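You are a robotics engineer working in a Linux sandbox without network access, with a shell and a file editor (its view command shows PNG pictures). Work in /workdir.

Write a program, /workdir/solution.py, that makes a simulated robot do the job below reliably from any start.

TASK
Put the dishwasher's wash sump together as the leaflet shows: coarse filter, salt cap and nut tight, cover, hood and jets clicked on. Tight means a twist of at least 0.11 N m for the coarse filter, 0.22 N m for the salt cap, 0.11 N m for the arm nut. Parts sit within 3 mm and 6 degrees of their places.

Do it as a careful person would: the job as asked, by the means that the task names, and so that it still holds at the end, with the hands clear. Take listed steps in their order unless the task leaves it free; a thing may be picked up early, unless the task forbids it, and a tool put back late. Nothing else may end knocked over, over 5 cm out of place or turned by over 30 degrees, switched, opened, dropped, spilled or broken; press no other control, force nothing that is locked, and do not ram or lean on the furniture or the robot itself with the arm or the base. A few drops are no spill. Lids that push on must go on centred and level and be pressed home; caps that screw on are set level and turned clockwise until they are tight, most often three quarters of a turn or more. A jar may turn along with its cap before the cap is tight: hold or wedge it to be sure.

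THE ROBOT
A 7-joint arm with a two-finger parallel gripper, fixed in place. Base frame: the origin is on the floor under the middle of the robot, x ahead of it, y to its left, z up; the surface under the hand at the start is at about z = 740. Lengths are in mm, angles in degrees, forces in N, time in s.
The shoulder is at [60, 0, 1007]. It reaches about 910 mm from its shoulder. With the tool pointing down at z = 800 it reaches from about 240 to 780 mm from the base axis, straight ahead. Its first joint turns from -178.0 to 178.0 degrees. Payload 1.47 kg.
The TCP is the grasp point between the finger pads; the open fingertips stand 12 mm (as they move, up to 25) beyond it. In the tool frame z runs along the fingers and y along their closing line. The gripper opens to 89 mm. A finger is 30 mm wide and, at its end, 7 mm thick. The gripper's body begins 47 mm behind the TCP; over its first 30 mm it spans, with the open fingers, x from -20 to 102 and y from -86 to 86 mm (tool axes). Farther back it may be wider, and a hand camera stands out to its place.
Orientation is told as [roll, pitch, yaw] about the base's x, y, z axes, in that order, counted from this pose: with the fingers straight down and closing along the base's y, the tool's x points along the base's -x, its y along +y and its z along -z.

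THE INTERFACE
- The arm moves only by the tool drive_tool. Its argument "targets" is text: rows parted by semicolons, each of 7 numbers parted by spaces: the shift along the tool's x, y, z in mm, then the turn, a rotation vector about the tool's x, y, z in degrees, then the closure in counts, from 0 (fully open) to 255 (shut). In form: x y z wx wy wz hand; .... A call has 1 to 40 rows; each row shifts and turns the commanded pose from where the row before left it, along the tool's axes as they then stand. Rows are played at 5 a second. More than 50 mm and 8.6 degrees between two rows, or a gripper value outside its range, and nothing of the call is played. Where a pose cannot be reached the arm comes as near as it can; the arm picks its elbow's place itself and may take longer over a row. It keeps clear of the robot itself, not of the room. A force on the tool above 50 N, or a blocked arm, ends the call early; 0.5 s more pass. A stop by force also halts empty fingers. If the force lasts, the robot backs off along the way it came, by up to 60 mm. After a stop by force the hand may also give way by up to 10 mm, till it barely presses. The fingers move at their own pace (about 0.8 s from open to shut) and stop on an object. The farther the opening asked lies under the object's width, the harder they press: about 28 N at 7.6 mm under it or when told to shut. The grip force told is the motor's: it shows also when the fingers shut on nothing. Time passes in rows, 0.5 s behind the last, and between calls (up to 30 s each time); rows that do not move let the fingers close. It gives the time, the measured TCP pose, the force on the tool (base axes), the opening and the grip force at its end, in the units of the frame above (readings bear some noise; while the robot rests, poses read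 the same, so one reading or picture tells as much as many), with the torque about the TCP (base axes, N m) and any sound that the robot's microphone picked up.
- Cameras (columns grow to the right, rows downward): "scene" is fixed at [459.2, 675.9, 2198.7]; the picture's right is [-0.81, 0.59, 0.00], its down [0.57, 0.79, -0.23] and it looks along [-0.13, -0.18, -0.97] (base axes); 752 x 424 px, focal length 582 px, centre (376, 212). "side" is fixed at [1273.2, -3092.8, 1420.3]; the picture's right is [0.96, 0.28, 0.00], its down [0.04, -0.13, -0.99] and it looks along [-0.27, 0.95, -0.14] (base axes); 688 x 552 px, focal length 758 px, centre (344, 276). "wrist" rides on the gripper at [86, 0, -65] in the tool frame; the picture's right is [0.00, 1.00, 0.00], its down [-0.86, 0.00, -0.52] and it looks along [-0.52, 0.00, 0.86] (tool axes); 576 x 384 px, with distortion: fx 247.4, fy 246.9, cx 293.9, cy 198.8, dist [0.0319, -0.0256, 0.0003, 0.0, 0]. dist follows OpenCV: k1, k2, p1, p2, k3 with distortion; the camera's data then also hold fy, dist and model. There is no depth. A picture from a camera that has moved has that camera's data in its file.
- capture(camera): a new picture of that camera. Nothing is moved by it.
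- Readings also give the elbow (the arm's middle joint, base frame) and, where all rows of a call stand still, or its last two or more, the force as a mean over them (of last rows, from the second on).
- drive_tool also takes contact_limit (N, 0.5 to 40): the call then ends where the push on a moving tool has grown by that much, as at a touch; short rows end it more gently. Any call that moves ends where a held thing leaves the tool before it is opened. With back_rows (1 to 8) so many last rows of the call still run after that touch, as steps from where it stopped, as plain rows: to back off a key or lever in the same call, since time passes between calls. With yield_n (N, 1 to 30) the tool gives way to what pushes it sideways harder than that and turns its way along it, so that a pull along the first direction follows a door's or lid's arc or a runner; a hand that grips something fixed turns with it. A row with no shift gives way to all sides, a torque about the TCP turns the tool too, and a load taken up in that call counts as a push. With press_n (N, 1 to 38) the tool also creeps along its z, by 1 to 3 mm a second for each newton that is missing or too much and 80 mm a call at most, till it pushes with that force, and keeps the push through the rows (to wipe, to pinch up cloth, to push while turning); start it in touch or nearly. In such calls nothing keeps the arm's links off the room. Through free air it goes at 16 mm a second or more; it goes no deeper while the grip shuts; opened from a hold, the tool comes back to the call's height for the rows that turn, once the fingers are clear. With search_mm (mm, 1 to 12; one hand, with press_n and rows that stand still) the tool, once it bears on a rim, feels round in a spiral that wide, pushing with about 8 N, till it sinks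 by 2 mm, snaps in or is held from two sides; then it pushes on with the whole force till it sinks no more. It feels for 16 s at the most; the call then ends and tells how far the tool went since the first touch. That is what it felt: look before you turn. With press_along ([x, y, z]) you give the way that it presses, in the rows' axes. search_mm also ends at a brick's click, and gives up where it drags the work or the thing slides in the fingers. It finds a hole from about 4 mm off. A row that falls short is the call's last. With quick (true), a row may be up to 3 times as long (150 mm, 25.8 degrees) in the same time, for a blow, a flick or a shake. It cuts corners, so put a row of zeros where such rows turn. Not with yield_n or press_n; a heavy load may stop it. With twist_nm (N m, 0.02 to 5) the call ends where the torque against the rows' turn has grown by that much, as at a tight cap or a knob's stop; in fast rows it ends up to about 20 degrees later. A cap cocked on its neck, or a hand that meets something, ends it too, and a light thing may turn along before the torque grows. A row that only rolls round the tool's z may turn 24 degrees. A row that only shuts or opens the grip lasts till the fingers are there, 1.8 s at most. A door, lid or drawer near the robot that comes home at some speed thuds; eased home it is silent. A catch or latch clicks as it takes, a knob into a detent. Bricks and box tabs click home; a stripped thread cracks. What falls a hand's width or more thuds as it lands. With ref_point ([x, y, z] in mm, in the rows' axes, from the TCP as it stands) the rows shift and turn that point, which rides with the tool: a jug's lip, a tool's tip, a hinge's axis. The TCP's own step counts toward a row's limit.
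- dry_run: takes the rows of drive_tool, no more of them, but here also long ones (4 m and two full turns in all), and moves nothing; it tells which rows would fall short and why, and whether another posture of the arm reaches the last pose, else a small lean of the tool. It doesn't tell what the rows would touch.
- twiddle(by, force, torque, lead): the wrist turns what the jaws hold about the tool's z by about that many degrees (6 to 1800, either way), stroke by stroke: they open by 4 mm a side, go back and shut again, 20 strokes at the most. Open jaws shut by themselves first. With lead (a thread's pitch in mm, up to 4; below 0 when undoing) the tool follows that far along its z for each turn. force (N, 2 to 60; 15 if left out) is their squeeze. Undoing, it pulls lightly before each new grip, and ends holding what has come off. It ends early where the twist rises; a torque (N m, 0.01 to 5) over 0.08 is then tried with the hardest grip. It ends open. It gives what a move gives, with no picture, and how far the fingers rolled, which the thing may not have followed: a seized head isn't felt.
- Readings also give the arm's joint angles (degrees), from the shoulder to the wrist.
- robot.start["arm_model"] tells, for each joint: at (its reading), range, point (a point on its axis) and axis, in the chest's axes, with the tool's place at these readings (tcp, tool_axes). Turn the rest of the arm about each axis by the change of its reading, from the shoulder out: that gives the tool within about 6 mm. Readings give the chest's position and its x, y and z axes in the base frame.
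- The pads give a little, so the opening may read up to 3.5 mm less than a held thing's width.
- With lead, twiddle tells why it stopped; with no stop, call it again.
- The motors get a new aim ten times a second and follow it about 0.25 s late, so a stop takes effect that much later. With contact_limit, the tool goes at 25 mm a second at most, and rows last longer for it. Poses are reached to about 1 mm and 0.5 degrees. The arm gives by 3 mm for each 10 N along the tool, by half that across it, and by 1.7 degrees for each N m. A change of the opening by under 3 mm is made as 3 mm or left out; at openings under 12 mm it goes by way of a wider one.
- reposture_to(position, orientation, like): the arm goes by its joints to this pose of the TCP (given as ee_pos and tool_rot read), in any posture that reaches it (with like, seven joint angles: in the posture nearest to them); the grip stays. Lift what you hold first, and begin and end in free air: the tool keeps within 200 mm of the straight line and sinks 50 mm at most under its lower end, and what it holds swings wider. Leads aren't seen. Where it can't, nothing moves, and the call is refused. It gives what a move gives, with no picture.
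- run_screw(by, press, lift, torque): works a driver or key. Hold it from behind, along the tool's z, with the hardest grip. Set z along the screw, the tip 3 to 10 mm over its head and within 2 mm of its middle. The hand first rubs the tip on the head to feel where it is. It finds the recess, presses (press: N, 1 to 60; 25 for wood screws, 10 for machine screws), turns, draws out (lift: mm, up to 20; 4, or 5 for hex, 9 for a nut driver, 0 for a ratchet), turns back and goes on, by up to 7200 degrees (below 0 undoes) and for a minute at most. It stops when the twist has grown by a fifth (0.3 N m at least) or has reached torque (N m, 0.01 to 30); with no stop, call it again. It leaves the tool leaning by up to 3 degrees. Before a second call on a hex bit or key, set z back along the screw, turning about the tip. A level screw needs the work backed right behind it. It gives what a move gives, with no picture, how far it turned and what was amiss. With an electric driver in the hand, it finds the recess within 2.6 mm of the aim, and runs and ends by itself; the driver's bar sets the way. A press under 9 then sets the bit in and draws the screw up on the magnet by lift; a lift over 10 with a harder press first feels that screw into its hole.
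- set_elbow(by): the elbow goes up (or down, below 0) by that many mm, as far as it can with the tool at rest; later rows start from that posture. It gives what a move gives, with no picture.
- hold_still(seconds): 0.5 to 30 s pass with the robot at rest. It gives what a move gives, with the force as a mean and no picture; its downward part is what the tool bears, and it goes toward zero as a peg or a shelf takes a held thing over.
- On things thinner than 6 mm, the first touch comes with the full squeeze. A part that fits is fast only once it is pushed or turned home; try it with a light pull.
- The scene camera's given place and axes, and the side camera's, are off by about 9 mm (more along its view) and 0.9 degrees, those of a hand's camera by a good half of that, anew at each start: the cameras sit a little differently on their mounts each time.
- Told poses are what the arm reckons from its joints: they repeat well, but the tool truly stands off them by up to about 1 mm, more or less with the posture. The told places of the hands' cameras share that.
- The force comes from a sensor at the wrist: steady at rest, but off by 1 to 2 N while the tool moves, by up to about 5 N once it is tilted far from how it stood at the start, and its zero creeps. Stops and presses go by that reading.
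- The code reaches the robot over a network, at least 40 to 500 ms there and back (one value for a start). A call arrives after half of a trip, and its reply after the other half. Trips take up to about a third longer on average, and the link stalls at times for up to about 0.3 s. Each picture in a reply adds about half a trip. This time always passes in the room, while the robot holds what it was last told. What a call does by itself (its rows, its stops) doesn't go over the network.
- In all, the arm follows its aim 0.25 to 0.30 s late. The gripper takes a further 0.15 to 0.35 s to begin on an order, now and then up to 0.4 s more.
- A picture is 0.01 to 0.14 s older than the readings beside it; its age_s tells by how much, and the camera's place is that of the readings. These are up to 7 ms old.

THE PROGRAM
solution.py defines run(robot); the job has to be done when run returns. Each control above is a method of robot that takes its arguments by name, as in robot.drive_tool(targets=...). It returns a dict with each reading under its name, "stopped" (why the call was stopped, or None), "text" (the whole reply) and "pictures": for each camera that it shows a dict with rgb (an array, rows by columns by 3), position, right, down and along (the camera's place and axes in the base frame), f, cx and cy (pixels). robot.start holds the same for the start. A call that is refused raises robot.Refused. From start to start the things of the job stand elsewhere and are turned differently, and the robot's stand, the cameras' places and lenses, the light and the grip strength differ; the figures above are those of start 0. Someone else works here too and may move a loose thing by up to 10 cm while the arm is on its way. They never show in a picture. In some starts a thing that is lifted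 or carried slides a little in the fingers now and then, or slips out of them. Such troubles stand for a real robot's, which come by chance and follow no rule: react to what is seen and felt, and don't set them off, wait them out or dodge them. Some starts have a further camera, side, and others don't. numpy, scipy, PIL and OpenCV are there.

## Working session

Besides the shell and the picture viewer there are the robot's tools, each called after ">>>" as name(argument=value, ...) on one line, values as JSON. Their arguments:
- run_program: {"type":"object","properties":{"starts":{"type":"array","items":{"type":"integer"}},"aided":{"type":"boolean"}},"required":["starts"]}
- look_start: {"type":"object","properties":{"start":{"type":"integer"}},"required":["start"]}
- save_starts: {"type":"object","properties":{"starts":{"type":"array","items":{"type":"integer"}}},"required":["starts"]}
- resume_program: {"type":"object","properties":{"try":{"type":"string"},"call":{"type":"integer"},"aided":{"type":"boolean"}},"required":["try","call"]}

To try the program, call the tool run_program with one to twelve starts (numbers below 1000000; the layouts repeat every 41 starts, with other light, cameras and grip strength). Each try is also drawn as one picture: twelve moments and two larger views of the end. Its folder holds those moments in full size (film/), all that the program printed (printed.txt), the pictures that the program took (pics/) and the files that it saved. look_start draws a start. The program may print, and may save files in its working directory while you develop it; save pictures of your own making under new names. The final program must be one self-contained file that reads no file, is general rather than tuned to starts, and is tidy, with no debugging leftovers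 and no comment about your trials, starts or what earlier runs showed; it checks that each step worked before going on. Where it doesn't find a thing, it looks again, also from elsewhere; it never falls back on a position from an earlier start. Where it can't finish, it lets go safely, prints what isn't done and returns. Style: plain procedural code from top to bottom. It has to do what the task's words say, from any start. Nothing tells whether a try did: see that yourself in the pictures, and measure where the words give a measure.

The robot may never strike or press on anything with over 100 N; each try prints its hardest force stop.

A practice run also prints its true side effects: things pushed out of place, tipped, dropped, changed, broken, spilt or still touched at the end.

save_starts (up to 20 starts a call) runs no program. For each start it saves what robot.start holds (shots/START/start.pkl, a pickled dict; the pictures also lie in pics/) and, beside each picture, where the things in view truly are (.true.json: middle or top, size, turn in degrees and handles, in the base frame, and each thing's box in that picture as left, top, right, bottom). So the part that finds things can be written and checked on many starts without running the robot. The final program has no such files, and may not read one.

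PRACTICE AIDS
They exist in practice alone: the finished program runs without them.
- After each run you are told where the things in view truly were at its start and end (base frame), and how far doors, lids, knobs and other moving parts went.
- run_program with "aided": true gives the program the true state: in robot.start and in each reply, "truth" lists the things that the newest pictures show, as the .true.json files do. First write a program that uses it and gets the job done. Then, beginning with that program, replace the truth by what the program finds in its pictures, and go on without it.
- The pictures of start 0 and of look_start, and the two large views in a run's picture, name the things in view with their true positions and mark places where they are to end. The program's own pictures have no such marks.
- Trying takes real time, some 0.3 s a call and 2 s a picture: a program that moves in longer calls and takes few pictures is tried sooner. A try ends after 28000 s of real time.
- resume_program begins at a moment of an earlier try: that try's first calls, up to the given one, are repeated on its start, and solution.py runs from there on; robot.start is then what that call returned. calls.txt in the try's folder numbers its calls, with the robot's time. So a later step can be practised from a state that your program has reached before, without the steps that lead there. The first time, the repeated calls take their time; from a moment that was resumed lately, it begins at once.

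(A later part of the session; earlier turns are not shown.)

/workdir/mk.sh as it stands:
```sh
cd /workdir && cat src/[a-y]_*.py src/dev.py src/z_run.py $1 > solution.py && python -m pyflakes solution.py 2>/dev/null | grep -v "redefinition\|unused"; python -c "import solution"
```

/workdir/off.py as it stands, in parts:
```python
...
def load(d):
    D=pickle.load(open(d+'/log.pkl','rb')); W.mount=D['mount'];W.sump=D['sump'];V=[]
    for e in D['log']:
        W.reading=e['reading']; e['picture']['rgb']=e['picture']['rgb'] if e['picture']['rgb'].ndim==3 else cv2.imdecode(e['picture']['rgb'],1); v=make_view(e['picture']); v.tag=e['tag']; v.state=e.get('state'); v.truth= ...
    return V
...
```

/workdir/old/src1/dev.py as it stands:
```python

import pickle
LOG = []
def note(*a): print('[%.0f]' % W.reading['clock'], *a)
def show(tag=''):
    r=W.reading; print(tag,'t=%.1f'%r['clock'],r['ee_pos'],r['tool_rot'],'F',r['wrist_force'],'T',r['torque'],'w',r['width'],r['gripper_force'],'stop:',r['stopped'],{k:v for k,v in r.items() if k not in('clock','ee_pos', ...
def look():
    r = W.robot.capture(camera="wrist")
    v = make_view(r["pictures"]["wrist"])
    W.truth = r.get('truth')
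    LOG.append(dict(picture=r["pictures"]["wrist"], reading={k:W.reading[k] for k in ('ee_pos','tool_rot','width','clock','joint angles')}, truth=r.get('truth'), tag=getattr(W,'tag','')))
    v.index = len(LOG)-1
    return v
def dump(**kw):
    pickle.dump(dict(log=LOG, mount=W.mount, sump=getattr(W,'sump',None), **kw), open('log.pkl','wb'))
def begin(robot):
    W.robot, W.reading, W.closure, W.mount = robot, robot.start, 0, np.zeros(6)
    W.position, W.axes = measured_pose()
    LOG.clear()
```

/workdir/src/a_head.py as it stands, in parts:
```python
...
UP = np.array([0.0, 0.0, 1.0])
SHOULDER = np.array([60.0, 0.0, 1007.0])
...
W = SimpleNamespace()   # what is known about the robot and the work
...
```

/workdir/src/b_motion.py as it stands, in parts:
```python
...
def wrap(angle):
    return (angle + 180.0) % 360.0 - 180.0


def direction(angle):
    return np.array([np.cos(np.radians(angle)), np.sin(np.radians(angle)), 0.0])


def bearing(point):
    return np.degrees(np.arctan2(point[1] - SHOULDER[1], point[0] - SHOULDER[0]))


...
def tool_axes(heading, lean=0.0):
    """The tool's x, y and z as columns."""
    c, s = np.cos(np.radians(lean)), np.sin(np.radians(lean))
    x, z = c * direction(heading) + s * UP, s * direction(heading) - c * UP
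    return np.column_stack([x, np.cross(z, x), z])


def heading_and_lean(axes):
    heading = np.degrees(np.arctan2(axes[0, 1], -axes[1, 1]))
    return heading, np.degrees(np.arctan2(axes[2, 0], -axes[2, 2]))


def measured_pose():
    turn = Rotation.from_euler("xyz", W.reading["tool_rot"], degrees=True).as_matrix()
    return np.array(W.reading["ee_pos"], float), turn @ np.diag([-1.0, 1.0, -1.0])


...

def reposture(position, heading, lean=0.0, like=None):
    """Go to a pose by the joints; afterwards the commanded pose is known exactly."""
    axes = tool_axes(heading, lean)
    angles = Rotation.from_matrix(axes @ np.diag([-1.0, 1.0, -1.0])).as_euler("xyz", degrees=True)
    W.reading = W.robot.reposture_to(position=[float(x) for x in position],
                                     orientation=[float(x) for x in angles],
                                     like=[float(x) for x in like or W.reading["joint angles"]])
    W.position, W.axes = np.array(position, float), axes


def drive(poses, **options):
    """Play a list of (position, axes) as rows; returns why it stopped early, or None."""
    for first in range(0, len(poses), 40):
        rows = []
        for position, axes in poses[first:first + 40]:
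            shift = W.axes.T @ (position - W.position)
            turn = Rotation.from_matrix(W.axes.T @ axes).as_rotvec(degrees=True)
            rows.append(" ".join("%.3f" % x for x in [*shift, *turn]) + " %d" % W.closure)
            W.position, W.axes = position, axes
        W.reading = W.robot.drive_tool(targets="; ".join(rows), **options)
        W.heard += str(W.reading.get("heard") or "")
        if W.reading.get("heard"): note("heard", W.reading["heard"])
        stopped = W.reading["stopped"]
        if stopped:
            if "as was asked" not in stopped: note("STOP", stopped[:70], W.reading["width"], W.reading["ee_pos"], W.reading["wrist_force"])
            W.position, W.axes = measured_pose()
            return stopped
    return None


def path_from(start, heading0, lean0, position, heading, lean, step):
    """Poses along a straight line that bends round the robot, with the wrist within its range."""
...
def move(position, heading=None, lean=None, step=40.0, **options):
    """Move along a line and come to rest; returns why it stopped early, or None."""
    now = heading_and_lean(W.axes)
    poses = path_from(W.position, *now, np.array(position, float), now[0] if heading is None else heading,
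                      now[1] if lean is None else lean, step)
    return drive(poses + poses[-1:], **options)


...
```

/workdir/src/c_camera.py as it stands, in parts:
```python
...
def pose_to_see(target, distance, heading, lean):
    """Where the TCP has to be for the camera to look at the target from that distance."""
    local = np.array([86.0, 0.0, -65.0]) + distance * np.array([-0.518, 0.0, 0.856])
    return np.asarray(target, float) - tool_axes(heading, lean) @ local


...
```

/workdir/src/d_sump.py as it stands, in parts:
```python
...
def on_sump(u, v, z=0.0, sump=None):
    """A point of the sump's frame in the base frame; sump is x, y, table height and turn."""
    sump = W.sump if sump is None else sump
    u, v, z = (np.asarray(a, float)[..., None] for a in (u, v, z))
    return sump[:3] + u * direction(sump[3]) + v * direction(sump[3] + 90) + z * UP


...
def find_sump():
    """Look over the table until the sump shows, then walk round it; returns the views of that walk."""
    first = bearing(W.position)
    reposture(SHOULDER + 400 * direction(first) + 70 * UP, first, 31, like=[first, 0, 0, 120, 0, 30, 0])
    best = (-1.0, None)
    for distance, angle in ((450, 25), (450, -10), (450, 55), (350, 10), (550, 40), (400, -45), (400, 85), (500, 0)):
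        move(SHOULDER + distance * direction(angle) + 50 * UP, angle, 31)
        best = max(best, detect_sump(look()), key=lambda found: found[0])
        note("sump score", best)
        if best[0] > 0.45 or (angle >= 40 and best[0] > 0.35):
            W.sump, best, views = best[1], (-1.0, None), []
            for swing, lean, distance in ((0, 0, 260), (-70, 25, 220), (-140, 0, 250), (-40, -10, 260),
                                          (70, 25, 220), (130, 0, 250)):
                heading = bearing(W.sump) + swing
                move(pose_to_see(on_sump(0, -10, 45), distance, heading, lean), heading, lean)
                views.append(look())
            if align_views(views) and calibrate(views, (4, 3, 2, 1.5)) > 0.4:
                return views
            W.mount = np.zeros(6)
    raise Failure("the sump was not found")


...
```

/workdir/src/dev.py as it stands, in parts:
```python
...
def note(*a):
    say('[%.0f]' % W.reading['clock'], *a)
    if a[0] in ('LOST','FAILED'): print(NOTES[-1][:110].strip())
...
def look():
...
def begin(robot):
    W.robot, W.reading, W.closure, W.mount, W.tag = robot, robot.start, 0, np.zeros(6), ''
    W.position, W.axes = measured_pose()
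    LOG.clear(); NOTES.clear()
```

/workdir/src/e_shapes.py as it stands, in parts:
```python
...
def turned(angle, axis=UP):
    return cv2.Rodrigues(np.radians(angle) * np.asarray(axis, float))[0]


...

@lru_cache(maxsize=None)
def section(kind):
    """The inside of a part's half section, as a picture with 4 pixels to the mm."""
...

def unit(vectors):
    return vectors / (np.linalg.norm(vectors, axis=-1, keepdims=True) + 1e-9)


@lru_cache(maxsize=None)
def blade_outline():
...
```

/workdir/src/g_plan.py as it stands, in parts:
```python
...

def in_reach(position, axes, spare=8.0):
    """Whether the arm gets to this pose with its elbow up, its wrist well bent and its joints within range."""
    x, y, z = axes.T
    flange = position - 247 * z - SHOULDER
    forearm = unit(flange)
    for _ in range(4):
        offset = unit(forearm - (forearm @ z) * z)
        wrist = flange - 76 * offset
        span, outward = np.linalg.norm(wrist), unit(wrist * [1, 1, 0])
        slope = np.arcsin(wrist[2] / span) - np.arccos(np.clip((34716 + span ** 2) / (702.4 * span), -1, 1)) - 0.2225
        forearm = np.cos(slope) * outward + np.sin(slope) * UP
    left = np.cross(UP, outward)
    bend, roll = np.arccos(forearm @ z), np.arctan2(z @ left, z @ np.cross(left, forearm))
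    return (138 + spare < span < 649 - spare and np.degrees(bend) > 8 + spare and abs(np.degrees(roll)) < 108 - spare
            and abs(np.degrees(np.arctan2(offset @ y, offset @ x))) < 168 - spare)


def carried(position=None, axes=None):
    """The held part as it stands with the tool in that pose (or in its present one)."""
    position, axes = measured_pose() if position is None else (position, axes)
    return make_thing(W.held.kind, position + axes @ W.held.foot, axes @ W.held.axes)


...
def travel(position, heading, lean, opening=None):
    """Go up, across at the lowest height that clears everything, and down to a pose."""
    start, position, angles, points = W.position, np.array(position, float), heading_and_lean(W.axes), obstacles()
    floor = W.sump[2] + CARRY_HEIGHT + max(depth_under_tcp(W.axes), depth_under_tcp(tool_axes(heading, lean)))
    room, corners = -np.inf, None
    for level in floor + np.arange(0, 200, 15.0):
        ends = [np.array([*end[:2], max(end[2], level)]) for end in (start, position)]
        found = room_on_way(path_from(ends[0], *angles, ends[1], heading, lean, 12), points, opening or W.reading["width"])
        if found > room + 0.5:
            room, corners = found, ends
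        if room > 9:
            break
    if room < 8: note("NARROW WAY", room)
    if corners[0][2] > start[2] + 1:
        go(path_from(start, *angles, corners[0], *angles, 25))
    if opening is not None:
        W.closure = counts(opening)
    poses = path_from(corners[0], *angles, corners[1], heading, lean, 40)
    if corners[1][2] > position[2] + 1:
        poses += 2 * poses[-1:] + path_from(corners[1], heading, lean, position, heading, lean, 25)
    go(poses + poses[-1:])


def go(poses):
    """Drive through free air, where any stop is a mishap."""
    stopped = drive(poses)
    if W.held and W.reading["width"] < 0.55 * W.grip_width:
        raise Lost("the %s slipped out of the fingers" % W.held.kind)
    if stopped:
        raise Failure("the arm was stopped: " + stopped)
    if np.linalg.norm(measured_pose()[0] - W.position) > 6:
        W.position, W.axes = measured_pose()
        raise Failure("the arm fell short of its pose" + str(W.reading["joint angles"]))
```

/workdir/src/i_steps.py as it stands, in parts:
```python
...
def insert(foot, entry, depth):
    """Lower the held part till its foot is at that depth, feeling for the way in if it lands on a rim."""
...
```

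>>> run_program(starts=[0,1,2,5,6,10], aided=true)

```text
start 0: the program ran to its end; ended at 854 s after 471 calls; force stops 0; side effects: none; picture: runs/024_start0/film.png
truly, at the start (base frame, mm): fine filter middle [147.0, 696.0, 763.0], turned -27.0 degrees; filter plate middle [34.0, 564.0, 749.0], turned 130.0 degrees; pump impeller middle [377.0, 557.0, 757.0], turned 38.0 degrees; pump seal middle [518.0, 267.0, 751.0], turned -51.0 degrees; check valve middle [414.0, 356.0, 756.0], turned -11.0 degrees; salt seal middle [452.0, 213.0, 751.0], turned -51.0 degrees; bearing ring middle [394.0, 166.0, 751.0], turned -51.0 degrees; spray arm middle [228.0, 336.0, 752.0], turned -44.0 degrees; coarse filter middle [239.0, 670.0, 764.0], turned -100.0 degrees; pump cover middle [163.0, 588.0, 753.0], turned -156.0 degrees; valve hood middle [366.0, 311.0, 754.0], turned -21.0 degrees; salt cap middle [507.0, 415.0, 750.0], turned -49.0 degrees; arm nut middle [478.0, 338.0, 749.0], turned -85.0 degrees; spray jet middle [232.0, 419.0, 748.0], turned -170.0 degrees; spray jet middle [231.0, 265.0, 748.0], turned -151.0 degrees; spray jet middle [489.0, 161.0, 748.0], turned -172.0 degrees
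truly, at the end (base frame, mm): fine filter middle [275.0, 507.0, 775.0], turned 69.0 degrees; filter plate middle [275.0, 508.0, 788.0], turned 108.0 degrees; pump impeller middle [302.0, 419.0, 769.0], turned 12.0 degrees; pump seal middle [507.0, 274.0, 751.0], turned -39.0 degrees; spray arm middle [349.0, 480.0, 840.0], turned -45.0 degrees; coarse filter middle [275.0, 507.0, 786.0], turned -94.0 degrees; pump cover middle [163.0, 588.0, 753.0], turned -156.0 degrees; valve hood middle [339.0, 375.0, 775.0], turned -124.0 degrees; salt cap middle [394.0, 442.0, 780.0], turned -53.0 degrees; arm nut middle [349.0, 481.0, 856.0], turned 118.0 degrees; spray jet middle [232.0, 419.0, 748.0], turned -170.0 degrees; spray jet middle [439.0, 389.0, 852.0], turned 176.0 degrees; spray jet middle [299.0, 531.0, 852.0], turned 24.0 degrees; ring rest middle [455.0, 217.0, 744.0], turned -51.0 degrees; sump leaflet middle [494.0, 684.0, 873.0], turned -46.0 degrees; prong tip middle [506.0, 127.0, 749.0], turned -45.0 degrees
[298] LOST the pump seal slipped out of the fingers
[315] FAILED the arm fell short of its pose[175.3, -56.3, -90.4, 106.8, -78.3, 67.1, 59.9]
[360] FAILED the arm fell short of its pose[175.4, -62.2, -92.1, 113.8, -64.9, 77.3, 162.0]
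[837] LOST the fingers met something at the spray jet
[852] FAILED the arm fell short of its pose[175.3, -57.1, -89.9, 106.8, -79.1, 67.7, 60.3]

start 1: the program ran to its end; ended at 71 s after 36 calls; force stops 0; side effects: none; picture: runs/024_start1/film.png
truly, at the start (base frame, mm): fine filter middle [293.0, 705.0, 763.0], turned 156.0 degrees; filter plate middle [155.0, 549.0, 749.0], turned 87.0 degrees; pump impeller middle [334.0, 641.0, 757.0], turned -24.0 degrees; pump seal middle [577.0, 339.0, 751.0], turned -44.0 degrees; check valve middle [526.0, 119.0, 756.0], turned 81.0 degrees; salt seal middle [518.0, 278.0, 751.0], turned -44.0 degrees; bearing ring middle [466.0, 224.0, 751.0], turned -44.0 degrees; spray arm middle [334.0, 343.0, 752.0], turned -41.0 degrees; coarse filter middle [430.0, 597.0, 764.0], turned 24.0 degrees; pump cover middle [238.0, 652.0, 753.0], turned 52.0 degrees; valve hood middle [702.0, 355.0, 754.0], turned 69.0 degrees; salt cap middle [524.0, 513.0, 750.0], turned 124.0 degrees; arm nut middle [683.0, 252.0, 749.0], turned -104.0 degrees; spray jet middle [627.0, 260.0, 748.0], turned 141.0 degrees; spray jet middle [443.0, 168.0, 748.0], turned -161.0 degrees; ring rest middle [522.0, 281.0, 744.0], turned -44.0 degrees
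truly, at the end (base frame, mm): fine filter middle [293.0, 705.0, 763.0], turned 156.0 degrees; filter plate middle [155.0, 549.0, 749.0], turned 87.0 degrees; pump impeller middle [334.0, 641.0, 757.0], turned -24.0 degrees; pump seal middle [577.0, 339.0, 751.0], turned -44.0 degrees; check valve middle [526.0, 119.0, 756.0], turned 81.0 degrees; salt seal middle [518.0, 278.0, 751.0], turned -44.0 degrees; spray arm middle [334.0, 343.0, 752.0], turned -41.0 degrees; coarse filter middle [430.0, 597.0, 764.0], turned 24.0 degrees; pump cover middle [238.0, 652.0, 753.0], turned 52.0 degrees; valve hood middle [702.0, 355.0, 754.0], turned 69.0 degrees; salt cap middle [524.0, 513.0, 750.0], turned 124.0 degrees; arm nut middle [683.0, 252.0, 749.0], turned -104.0 degrees; spray jet middle [627.0, 260.0, 748.0], turned 141.0 degrees; spray jet middle [175.0, 433.0, 748.0], turned 50.0 degrees; sump leaflet middle [620.0, 628.0, 873.0], turned -45.0 degrees; ring rest middle [522.0, 281.0, 744.0], turned -44.0 degrees
[71] FAILED the arm fell short of its pose[175.3, -64.0, -89.1, 101.7, -85.8, 69.6, 55.8]

start 2: the program ran to its end; ended at 77 s after 36 calls; force stops 0; side effects: none; picture: runs/024_start2/film.png
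truly, at the start (base frame, mm): fine filter middle [158.0, 590.0, 763.0], turned 118.0 degrees; filter plate middle [32.0, 567.0, 749.0], turned 31.0 degrees; pump seal middle [548.0, 368.0, 751.0], turned -41.0 degrees; check valve middle [391.0, 141.0, 756.0], turned 152.0 degrees; salt seal middle [492.0, 304.0, 751.0], turned -41.0 degrees; bearing ring middle [442.0, 248.0, 751.0], turned -41.0 degrees; spray arm middle [224.0, 369.0, 752.0], turned -44.0 degrees; coarse filter middle [226.0, 762.0, 764.0], turned -98.0 degrees; pump cover middle [278.0, 674.0, 753.0], turned -176.0 degrees; valve hood middle [392.0, 323.0, 754.0], turned -61.0 degrees; salt cap middle [645.0, 380.0, 750.0], turned 117.0 degrees; arm nut middle [436.0, 168.0, 749.0], turned -8.0 degrees; spray jet middle [353.0, 221.0, 748.0], turned -35.0 degrees; spray jet middle [194.0, 330.0, 748.0], turned 112.0 degrees; spray jet middle [470.0, 214.0, 748.0], turned 46.0 degrees; sump leaflet middle [515.0, 660.0, 873.0], turned -48.0 degrees
truly, at the end (base frame, mm): fine filter middle [158.0, 590.0, 763.0], turned 118.0 degrees; filter plate middle [32.0, 567.0, 749.0], turned 31.0 degrees; pump impeller middle [94.0, 642.0, 757.0], turned 31.0 degrees; pump seal middle [548.0, 368.0, 751.0], turned -41.0 degrees; salt seal middle [492.0, 304.0, 751.0], turned -41.0 degrees; bearing ring middle [442.0, 248.0, 751.0], turned -41.0 degrees; spray arm middle [224.0, 369.0, 752.0], turned -44.0 degrees; coarse filter middle [226.0, 762.0, 764.0], turned -98.0 degrees; pump cover middle [278.0, 674.0, 753.0], turned -176.0 degrees; valve hood middle [392.0, 323.0, 754.0], turned -61.0 degrees; salt cap middle [645.0, 380.0, 750.0], turned 117.0 degrees; arm nut middle [436.0, 168.0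, 749.0], turned -8.0 degrees; spray jet middle [194.0, 330.0, 748.0], turned 112.0 degrees; spray jet middle [470.0, 214.0, 748.0], turned 46.0 degrees; sump leaflet middle [515.0, 660.0, 873.0], turned -48.0 degrees; ring rest middle [495.0, 308.0, 744.0], turned -41.0 degrees
[76] FAILED the arm fell short of its pose[175.4, -55.0, -91.2, 107.0, -77.3, 65.9, 59.9]

start 5: the program ran to its end; ended at 71 s after 36 calls; force stops 0; side effects: none; picture: runs/024_start5/film.png
truly, at the start (base frame, mm): fine filter middle [246.0, 666.0, 763.0], turned 109.0 degrees; filter plate middle [96.0, 497.0, 749.0], turned 40.0 degrees; pump seal middle [588.0, 270.0, 751.0], turned -57.0 degrees; check valve middle [555.0, 406.0, 756.0], turned -4.0 degrees; salt seal middle [516.0, 224.0, 751.0], turned -57.0 degrees; bearing ring middle [453.0, 183.0, 751.0], turned -57.0 degrees; spray arm middle [289.0, 296.0, 752.0], turned -45.0 degrees; coarse filter middle [444.0, 490.0, 764.0], turned -36.0 degrees; pump cover middle [357.0, 590.0, 753.0], turned 66.0 degrees; valve hood middle [752.0, 308.0, 754.0], turned -72.0 degrees; salt cap middle [582.0, 138.0, 750.0], turned -49.0 degrees; arm nut middle [631.0, 322.0, 749.0], turned -92.0 degrees; spray jet middle [433.0, 248.0, 748.0], turned -155.0 degrees; spray jet middle [674.0, 259.0, 748.0], turned -143.0 degrees; ring rest middle [520.0, 227.0, 744.0], turned -57.0 degrees; plate hoop middle [656.0, 62.0, 798.0], turned 45.0 degrees
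truly, at the end (base frame, mm): fine filter middle [246.0, 666.0, 763.0], turned 109.0 degrees; filter plate middle [96.0, 497.0, 749.0], turned 40.0 degrees; pump impeller middle [263.0, 534.0, 757.0], turned -131.0 degrees; pump seal middle [588.0, 270.0, 751.0], turned -57.0 degrees; check valve middle [555.0, 406.0, 756.0], turned -4.0 degrees; salt seal middle [516.0, 224.0, 751.0], turned -57.0 degrees; bearing ring middle [453.0, 183.0, 751.0], turned -57.0 degrees; spray arm middle [289.0, 296.0, 752.0], turned -45.0 degrees; coarse filter middle [444.0, 490.0, 764.0], turned -36.0 degrees; pump cover middle [357.0, 590.0, 753.0], turned 66.0 degrees; valve hood middle [752.0, 308.0, 754.0], turned -72.0 degrees; salt cap middle [582.0, 138.0, 750.0], turned -49.0 degrees; arm nut middle [631.0, 322.0, 749.0], turned -92.0 degrees; spray jet middle [136.0, 403.0, 748.0], turned 60.0 degrees; spray jet middle [433.0, 248.0, 748.0], turned -155.0 degrees; sump leaflet middle [608.0, 615.0, 873.0], turned -41.0 degrees
[71] FAILED the arm fell short of its pose[175.3, -52.6, -91.3, 111.2, -80.6, 62.7, 66.0]

start 6: the program ran to its end; ended at 1024 s after 520 calls; force stops 0; side effects: none; picture: runs/024_start6/film.png
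truly, at the start (base frame, mm): fine filter middle [251.0, 764.0, 763.0], turned -24.0 degrees; filter plate middle [147.0, 511.0, 749.0], turned -42.0 degrees; pump impeller middle [60.0, 562.0, 757.0], turned -52.0 degrees; pump seal middle [639.0, 368.0, 751.0], turned -43.0 degrees; check valve middle [526.0, 453.0, 756.0], turned 122.0 degrees; salt seal middle [581.0, 306.0, 751.0], turned -43.0 degrees; bearing ring middle [530.0, 251.0, 751.0], turned -43.0 degrees; spray arm middle [312.0, 374.0, 752.0], turned -43.0 degrees; coarse filter middle [329.0, 657.0, 764.0], turned 111.0 degrees; pump cover middle [208.0, 631.0, 753.0], turned 18.0 degrees; valve hood middle [560.0, 208.0, 754.0], turned 23.0 degrees; salt cap middle [451.0, 564.0, 750.0], turned -112.0 degrees; arm nut middle [400.0, 197.0, 749.0], turned 124.0 degrees; spray jet middle [472.0, 278.0, 748.0], turned 176.0 degrees; spray jet middle [685.0, 327.0, 748.0], turned 171.0 degrees; spray jet middle [679.0, 423.0, 748.0], turned 71.0 degrees
truly, at the end (base frame, mm): fine filter middle [346.0, 508.0, 775.0], turned 88.0 degrees; filter plate middle [345.0, 508.0, 788.0], turned -64.0 degrees; pump impeller middle [371.0, 418.0, 769.0], turned -103.0 degrees; pump seal middle [361.0, 416.0, 769.0], turned -3.0 degrees; salt seal middle [462.0, 442.0, 780.0], turned 36.0 degrees; spray arm middle [420.0, 481.0, 840.0], turned -44.0 degrees; coarse filter middle [346.0, 507.0, 786.0], turned 116.0 degrees; pump cover middle [222.0, 562.0, 753.0], turned -29.0 degrees; valve hood middle [409.0, 375.0, 775.0], turned 167.0 degrees; salt cap middle [473.0, 157.0, 750.0], turned -142.0 degrees; arm nut middle [420.0, 481.0, 856.0], turned -166.0 degrees; spray jet middle [369.0, 531.0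, 852.0], turned 8.0 degrees; spray jet middle [512.0, 391.0, 852.0], turned 159.0 degrees; spray jet middle [329.0, 570.0, 852.0], turned -5.0 degrees; ring rest middle [584.0, 309.0, 744.0], turned -43.0 degrees; sump leaflet middle [545.0, 731.0, 873.0], turned -55.0 degrees
[520] FAILED the pump cover does not go in
[627] FAILED the salt cap does not go in

start 10: the program ran to its end; ended at 76 s after 36 calls; force stops 0; side effects: none; picture: runs/024_start10/film.png
truly, at the start (base frame, mm): fine filter middle [311.0, 670.0, 763.0], turned 37.0 degrees; filter plate middle [128.0, 529.0, 749.0], turned -46.0 degrees; pump impeller middle [68.0, 592.0, 757.0], turned 63.0 degrees; pump seal middle [575.0, 359.0, 751.0], turned -31.0 degrees; check valve middle [547.0, 445.0, 756.0], turned 147.0 degrees; salt seal middle [530.0, 286.0, 751.0], turned -31.0 degrees; bearing ring middle [491.0, 222.0, 751.0], turned -31.0 degrees; spray arm middle [297.0, 383.0, 752.0], turned -50.0 degrees; coarse filter middle [227.0, 630.0, 764.0], turned -167.0 degrees; pump cover middle [169.0, 694.0, 753.0], turned -57.0 degrees; valve hood middle [777.0, 423.0, 754.0], turned 66.0 degrees; salt cap middle [610.0, 256.0, 750.0], turned -134.0 degrees; arm nut middle [555.0, 183.0, 749.0], turned -88.0 degrees; spray jet middle [471.0, 142.0, 748.0], turned 38.0 degrees; spray jet middle [428.0, 201.0, 748.0], turned -103.0 degrees; spray jet middle [384.0, 224.0, 748.0], turned -78.0 degrees
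truly, at the end (base frame, mm): fine filter middle [311.0, 670.0, 763.0], turned 37.0 degrees; filter plate middle [128.0, 529.0, 749.0], turned -46.0 degrees; pump impeller middle [68.0, 592.0, 757.0], turned 63.0 degrees; pump seal middle [575.0, 359.0, 751.0], turned -31.0 degrees; check valve middle [547.0, 445.0, 756.0], turned 147.0 degrees; salt seal middle [530.0, 286.0, 751.0], turned -31.0 degrees; bearing ring middle [491.0, 222.0, 751.0], turned -31.0 degrees; spray arm middle [297.0, 383.0, 752.0], turned -50.0 degrees; coarse filter middle [227.0, 630.0, 764.0], turned -167.0 degrees; pump cover middle [169.0, 694.0, 753.0], turned -57.0 degrees; valve hood middle [777.0, 423.0, 754.0], turned 66.0 degrees; salt cap middle [610.0, 256.0, 750.0], turned -134.0 degrees; arm nut middle [555.0, 183.0, 749.0], turned -88.0 degrees; spray jet middle [471.0, 142.0, 748.0], turned 38.0 degrees; spray jet middle [384.0, 224.0, 748.0], turned -78.0 degrees; sump leaflet middle [620.0, 652.0, 873.0], turned -43.0 degrees
[76] FAILED the arm fell short of its pose[175.4, -64.5, -89.3, 98.4, -83.5, 71.3, 52.2]
```

```bash
cd /workdir && for d in runs/024_*; do echo "== $d"; grep -a "LOST\|FAILED\|left the\|locate\|array(\|NARROW\|set aside\|heard [^s]\|comb" $d/notes.txt | cut -c1-170; echo "searches: $(grep -a -c SEARCH $d/notes.txt)"; done
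```

```text
== runs/024_start0
[5] sump score (0.7522917, array([310., 470., 740.,  46.]))
[298] STOP stopped in row 3: the held thing left the tool; the commanded pose is  0.0 [496.8, 281.8, 841.9] [0.3, -0.1, -0.5]
[298] LOST the pump seal slipped out of the fingers
[307] [(array([  -2., -276.,   11.]), 20)]
[315] FAILED the arm fell short of its pose[175.3, -56.3, -90.4, 106.8, -78.3, 67.1, 59.9]
[360] FAILED the arm fell short of its pose[175.4, -62.2, -92.1, 113.8, -64.9, 77.3, 162.0]
[837] LOST the fingers met something at the spray jet
[843] [(array([-94.,  22.,   8.]), 0), (array([  31., -145.,  112.]), 0), (array([ 33.,  54., 112.]), 0)]
[852] FAILED the arm fell short of its pose[175.3, -57.1, -89.9, 106.8, -79.1, 67.7, 60.3]
searches: 7
== runs/024_start1
[5] sump score (0.73054826, array([424., 424., 740.,  44.]))
[71] FAILED the arm fell short of its pose[175.3, -64.0, -89.1, 101.7, -85.8, 69.6, 55.8]
searches: 0
== runs/024_start10
[6] sump score (0.74304384, array([384., 470., 740.,  44.]))
[76] FAILED the arm fell short of its pose[175.4, -64.5, -89.3, 98.4, -83.5, 71.3, 52.2]
searches: 0
== runs/024_start2
[6] sump score (0.76276153, array([314., 468., 740.,  46.]))
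[76] FAILED the arm fell short of its pose[175.4, -55.0, -91.2, 107.0, -77.3, 65.9, 59.9]
searches: 0
== runs/024_start5
[5] sump score (0.7598696, array([380., 404., 740.,  46.]))
[71] FAILED the arm fell short of its pose[175.3, -52.6, -91.3, 111.2, -80.6, 62.7, 66.0]
searches: 0
== runs/024_start6
[5] sump score (0.7845687, array([372., 470., 740.,  46.]))
[130] set aside fine filter [-80. 300.   0.]
[225] set aside coarse filter [-110.  210.    0.]
[402] comb -1.0
[420] comb 11.864699788769485
[520] FAILED the pump cover does not go in
[521] set aside pump cover [-50. 180.   0.]
[579] comb 2.8552452433150393
[589] comb 14.955245243315062
[627] FAILED the salt cap does not go in
[628] set aside salt cap [-155. -285.    0.]
[685] set aside spray jet [  40. -315.    0.]
searches: 4
```

```bash
cd /workdir && python - <<'E'
import pickle,numpy as np
for r in ('024_start1','023_start3'):
  L=pickle.load(open('runs/%s/log.pkl'%r,'rb'))['log']
  print(r,' '.join('%d,%d'%(e['reading']['joint angles'][1],e['reading']['joint angles'][2]) for e in L))
E
grep -n capture runs/024_start1/calls.txt | tail -6 | tr '\n' ' '
cat > e21.py <<'E'
def fk(q):
    m=W.robot.start.get('arm_model') or MODEL; p=np.array(m['tcp']); A=np.array(m['tool_axes']).T
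    for at,pt,ax,a in list(zip(m['at'],m['point'],m['axis'],q))[::-1]:
        R=turned(a-at,ax); p=pt+R@(p-pt); A=R@A
    return p+[0,0,1007],A
def ik(p,A):
    b=bearing(p); g=[b,0,120,0,50,-wrap(heading_and_lean(A)[0]-b)]
    def e(x):
        q,B=fk(np.insert(x,2,0)); return np.r_[q-p,200*Rotation.from_matrix(B@A.T).as_rotvec()]
    return list(np.insert(least_squares(e,g).x,2,0))
def run(robot):
    global MODEL
    MODEL=pickle.load(open('/workdir/shots/1/start.pkl','rb'))['arm_model']
    begin(robot); W.heard=''; W.held=None; W.sump=np.array([424,424,740,45.])
    def rep(t): print(t,round(W.reading['clock'],1),(measured_pose()[0]-W.position).round(1),np.round(W.reading['joint angles']).astype(int),W.reading['stopped'])
    rep('start')
    W.reading=robot.set_elbow(by=300); rep('elbow'); print(W.reading['text'][-200:])
    for u,v,l in ((90,-250,31),(90,0,24),(90,250,31),(-110,250,24),(-110,0,24),(-110,-250,24),(90,250,31)):
        move(pose_to_see(on_sump(u,v),300,45,l),45,l); rep('moved')
        if u>0: 
            W.reading=robot.set_elbow(by=300); rep(' elbow')
        else:
            q=ik(W.position,W.axes); print('   ik',np.round(q))
            try: reposture(W.position,45,l,like=q); rep(' repo')
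            except robot.Refused as x: print(x)
E
sh mk.sh e21.py
```

```text
024_start1 -27,-5 28,6 15,-5 12,-14 39,1 17,20 14,26 28,24 31,14 31,0 17,0 35,-10 20,-22 -26,-58 -26,-130 -37,-113
023_start3 -27,1 -27,-8 -3,-2 -14,21 -18,11 5,2 -12,-18 -17,-6 0,-2 4,-3 1,-9 -10,-10 7,-13 -9,-10 -74,-56 -34,-76 -16,-50 3,-28 -21,-13 -75,-34 -40,-121 -40,-121 -11,-113 -98,-62 -77,-75 -58,-72 -41,-86 -41,-55 -94,-43 -75,-86 -85,-76 -86,-78 -84,-81 -86,-77 -84,-78 -82,-86 -83,-73 -71,-80 -82,-79 -43,-74 -40,-78 -42,-113 -36,-73 -33,-76 -40,-125 -46,-128 -47,-100 -80,-59 -44,-78 -23,-62 4,-47 -23,-29 -80,-38 -92,-92 -89,-96 -88,-95 -72,-79 -48,-78 -47,-77 -71,-106 -53,-80 -27,-71 -43,-133 -82,-91 -81,-90 -68,-93 -41,-95 -40,-94 -53,-91 -43,-82 -41,-83 -72,-66 -58,-78 -57,-80 -69,-90 -62,-77 -61,-76 -81,-72 -63,-77 -63,-77 -63,-78 -63,-71 -11,-83 -11,-83 -8,-90 -11,-56 5,-51 5,-51 5,-50 -74,-31
24:24 52.1 s capture 27:27 56.9 s capture 29:29 59.8 s capture 31:31 65.0 s capture 33:33 67.5 s capture 35:35 70.0 s capture 
```

>>> resume_program(try="024_start1", call=30)

```text
start 1: the program ran to its end; ended at 92 s after 15 calls; force stops 0; side effects: none; picture: runs/025_start1/film.png
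truly, at the start (base frame, mm): fine filter middle [293.0, 705.0, 763.0], turned 156.0 degrees; filter plate middle [155.0, 549.0, 749.0], turned 87.0 degrees; pump impeller middle [334.0, 641.0, 757.0], turned -24.0 degrees; pump seal middle [577.0, 339.0, 751.0], turned -44.0 degrees; check valve middle [526.0, 119.0, 756.0], turned 81.0 degrees; salt seal middle [518.0, 278.0, 751.0], turned -44.0 degrees; bearing ring middle [466.0, 224.0, 751.0], turned -44.0 degrees; spray arm middle [334.0, 343.0, 752.0], turned -41.0 degrees; coarse filter middle [430.0, 597.0, 764.0], turned 24.0 degrees; pump cover middle [238.0, 652.0, 753.0], turned 52.0 degrees; valve hood middle [702.0, 355.0, 754.0], turned 69.0 degrees; salt cap middle [524.0, 513.0, 750.0], turned 124.0 degrees; arm nut middle [683.0, 252.0, 749.0], turned -104.0 degrees; spray jet middle [627.0, 260.0, 748.0], turned 141.0 degrees; spray jet middle [443.0, 168.0, 748.0], turned -161.0 degrees; ring rest middle [522.0, 281.0, 744.0], turned -44.0 degrees
truly, at the end (base frame, mm): fine filter middle [293.0, 705.0, 763.0], turned 156.0 degrees; filter plate middle [155.0, 549.0, 749.0], turned 87.0 degrees; pump impeller middle [334.0, 641.0, 757.0], turned -24.0 degrees; pump seal middle [577.0, 339.0, 751.0], turned -44.0 degrees; check valve middle [526.0, 119.0, 756.0], turned 81.0 degrees; spray arm middle [334.0, 343.0, 752.0], turned -41.0 degrees; coarse filter middle [430.0, 597.0, 764.0], turned 24.0 degrees; pump cover middle [238.0, 652.0, 753.0], turned 52.0 degrees; valve hood middle [702.0, 355.0, 754.0], turned 69.0 degrees; salt cap middle [524.0, 513.0, 750.0], turned 124.0 degrees; sump leaflet middle [620.0, 628.0, 873.0], turned -45.0 degrees
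start 64.9 [0. 0. 0.] [ 72 -26 -59 148 -16  20 -20] None
elbow 66.2 [-0.2  0.  -0.2] [ 58 -20 -42 149   8  19 -38] None
7.5, 19.1, -37.6]
elbow: [56.9, -70.1, 1296.0]
out of reach, approached as far as the arm can: row 1
chest position: [-0.0, 0.0, 1007.0]
chest axes: [[1.0, 0.0, 0.0], [0.0, 1.0, 0.0], [0.0, 0.0, 1.0]]
moved 68.2 [-0.3 -0.2 -0.4] [ 65  25 -46 107  52  34 -57] None
 elbow 69.3 [-0.1 -0.6 -0.2] [ 57  22 -36 108  47  32 -54] None
moved 71.7 [ 0.4 -0.1  1.5] [ 87  23 -42 106  24  34 -12] None
 elbow 72.8 [0.6 0.7 1.1] [ 76  20 -29 107  14  32  -6] None
moved 75.1 [0.3 1.4 2.3] [103  28 -34 100   1  28  30] None
 elbow 76.2 [0.8 0.3 2.5] [ 94  26 -24 100 -10  28  38] None
moved 78.2 [1.3 0.5 1.1] [107   0 -24 128 -26  35  56] None
   ik [ 83.   0.   0. 127. -25.  36.  57.]
 repo 79.6 [-0.3  0.   0.1] [107   0 -24 128 -26  35  57] None
moved 81.9 [ 0.  -0.1  0.2] [ 91 -24 -41 148 -36  31  32] None
   ik [ 51. -19.   0. 149.  -6.  26.  11.]
 repo 83.5 [-0.4  0.3 -0. ] [ 52 -19   0 149  -6  26  11] None
moved 85.8 [-0.3 -0.6  0.3] [ 51 -11 -34 139  11  29 -38] None
   ik [ 17.  -9.   0. 138.  22.  31. -45.]
 repo 87.3 [-0.3 -0.2  0.4] [ 17  -9   0 138  22  31 -46] None
moved 91.0 [-0.6  0.2 -0.4] [ 50  28  28  98 -46  38  59] None
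 elbow 92.2 [-0.9  0.1 -0.4] [ 64  25  11  99 -35  33  53] None
```

```bash
cd /workdir && stat -c '%y %n' runs/024_start*/printed.txt runs/024_start*/pics/000_scene.png | cut -c12-19,36- | sort | head -12; python - <<'E'
s=open('/workdir/src/g_plan.py').read()
a=s.index('def in_reach'); b=s.index('def carried')
s=s[:a]+s[b:]
s=s.replace('''    if corners[1][2] > position[2] + 1:
        poses += 2 * poses[-1:] + path_from(corners[1], heading, lean, position, heading, lean, 25)
    go(poses + poses[-1:])
''','''    go(poses)
    raise_elbow()
    if corners[1][2] > position[2] + 1:
        go(path_from(corners[1], heading, lean, position, heading, lean, 25))
''')
open('/workdir/src/g_plan.py','w').write(s)
s=open('/workdir/src/b_motion.py').read()
a=s.index('def reposture'); b=s.index('def drive')
s=s[:a]+'''def joint_angles(position, axes):
    """The arm's posture for a pose, with the elbow up, and the distance from shoulder to wrist."""
    x, y, z = axes.T
    flange = position - 247 * z - SHOULDER
    forearm = unit(flange)
    for _ in range(5):
        offset = unit(forearm - (forearm @ z) * z)
        wrist = flange - 76 * offset
        span, outward = np.linalg.norm(wrist), unit(wrist * [1, 1, 0])
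        rise = np.arcsin(wrist[2] / span)
        slope = rise - np.arccos(np.clip((span ** 2 + 34716) / (702.4 * span), -1, 1)) - 0.2225
        forearm = np.cos(slope) * outward + np.sin(slope) * UP
    upper = 1.3935 - rise - np.arccos(np.clip((span ** 2 - 34716) / (595.4 * span), -1, 1))
    left = np.cross(UP, outward)
    return np.degrees([np.arctan2(outward[1], outward[0]), upper, 0, np.pi / 2 - slope - upper,
                       np.arctan2(z @ left, z @ np.cross(left, forearm)), np.arccos(forearm @ z),
                       -np.arctan2(offset @ y, offset @ x)]), span


def in_reach(position, axes, spare=8.0):
    """Whether the arm gets to this pose with its wrist well bent and its joints within range."""
    angles, span = joint_angles(position, axes)
    return (138 + spare < span < 649 - spare and abs(angles[4]) < 108 - spare
            and angles[5] > 8 + spare and abs(angles[6]) < 168 - spare)


def reposture(position, axes):
    """Go to a pose by the joints, with the elbow up."""
    angles = Rotation.from_matrix(axes @ np.diag([-1.0, 1.0, -1.0])).as_euler("xyz", degrees=True)
    W.reading = W.robot.reposture_to(position=position.tolist(), orientation=angles.tolist(),
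                                     like=joint_angles(position, axes)[0].tolist())
    W.position, W.axes = position, axes


def raise_elbow():
    """The elbow drifts sideways as the tool moves about: bring it back up."""
    if abs(W.reading["joint angles"][2]) > 12:
        before = W.reading["joint angles"][2]
        try:
            reposture(W.position, W.axes)
        except W.robot.Refused as why:
            note("REFUSED", why)
        if abs(W.reading["joint angles"][2]) > 12 or abs(before) > 50: note("ELBOW", before, W.reading["joint angles"])


'''+s[b:]
s=s.replace('''def direction(angle):''','''def unit(vectors):
    return vectors / (np.linalg.norm(vectors, axis=-1, keepdims=True) + 1e-9)


def direction(angle):''')
open('/workdir/src/b_motion.py','w').write(s)
s=open('/workdir/src/e_shapes.py').read()
a=s.index('def unit'); b=s.index('@lru_cache(maxsize=None)\ndef blade')
open('/workdir/src/e_shapes.py','w').write(s[:a]+s[b:])
s=open('/workdir/src/d_sump.py').read()
s=s.replace("reposture(SHOULDER + 400 * direction(first) + 70 * UP, first, 31, like=[first, 0, 0, 120, 0, 30, 0])","reposture(SHOULDER + 400 * direction(first) + 70 * UP, tool_axes(first, 31))")
s=s.replace('''heading, lean), heading, lean)
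                views.append(look())''','''heading, lean), heading, lean)
                raise_elbow()
                views.append(look())''')
open('/workdir/src/d_sump.py','w').write(s)
E
cat > t3.py <<'E'
exec(open('off.py').read()); exec(open('e21.py').read().split('def run')[0])
MODEL=pickle.load(open('/workdir/shots/1/start.pkl','rb'))['arm_model']; W.robot=SimpleNamespace(start={})
for p,h,l in (([400,100,830],100,0),([700,200,830],-60,20),([280,50,830],60,0),([500,-100,950],-100,31),([450,0,830],140,35)):
    p=np.array(p,float); A=tool_axes(h,l); q0=np.array(ik(p,A)); print(q0.round(),joint_angles(p,A)[0].round())
    for j3 in (20,40,60):
        def e(x):
            q,B=fk(np.insert(x,2,j3)); return np.r_[q-p,200*Rotation.from_matrix(B@A.T).as_rotvec()]
        q1=np.insert(least_squares(e,np.delete(q0,2)-[j3,0,0,0,0,0]).x,2,j3); print('   ',j3,(fk((q0+q1)/2)[0]-p).round(1),end='')
    print()
E
python t3.py
```

```text
00:00:00 runs/024_start0/pics/000_scene.png
00:00:00 runs/024_start1/pics/000_scene.png
00:00:00 runs/024_start10/pics/000_scene.png
00:00:00 runs/024_start2/pics/000_scene.png
00:00:00 runs/024_start5/pics/000_scene.png
00:00:00 runs/024_start6/pics/000_scene.png
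22:17:59 runs/024_start5/printed.txt
22:18:04 runs/024_start1/printed.txt
22:18:04 runs/024_start2/printed.txt
22:18:16 runs/024_start10/printed.txt
22:30:02 runs/024_start6/printed.txt
22:36:30 runs/024_start0/printed.txt
[ 16.  -8.   0. 151.  -0.  37. -84.] [ 16.  -8.   0. 151.   0.  37. -84.]
    20 [0.3 0.2 0.8]    40 [1.4 1.1 3.9]    60 [ 4.2  4.1 13.5]
[ 23.  46.   0.  74. -23.  59.  95.] [ 23.  46.   0.  74. -23.  59.  95.]
    20 [-2.6  0.4 -5.1]    40 [-11.5   3.9 -20.5]    60 [-29.3  14.  -46.1]
[ 13. -39.   0. 175.  -0.  45. -47.] [ 13. -40.   0. 175.   0.  45. -47.]
    20 [ 0.3 -0.1  1.7]    40 [ 0.9 -0.6  8.3]    60 [-1.1 -0.7 27.1]
[  1.   1.   0. 121. -33.  68. 117.] [  1.   1.   0. 121. -33.  68. 117.]
    20 [-0.  -0.  -0.2]    40 [-0.1 -0.  -0.9]    60 [-0.5 -0.1 -3.1]
[ -10.   20.    0.  116.   17.   76. -159.] [ -10.   20.    0.  116.   17.   76. -159.]
    20 [-1.2  0.1 -1.9]    40 [-5.9  0.3 -9.3]    60 [-20.2   2.5 -28.8]
```

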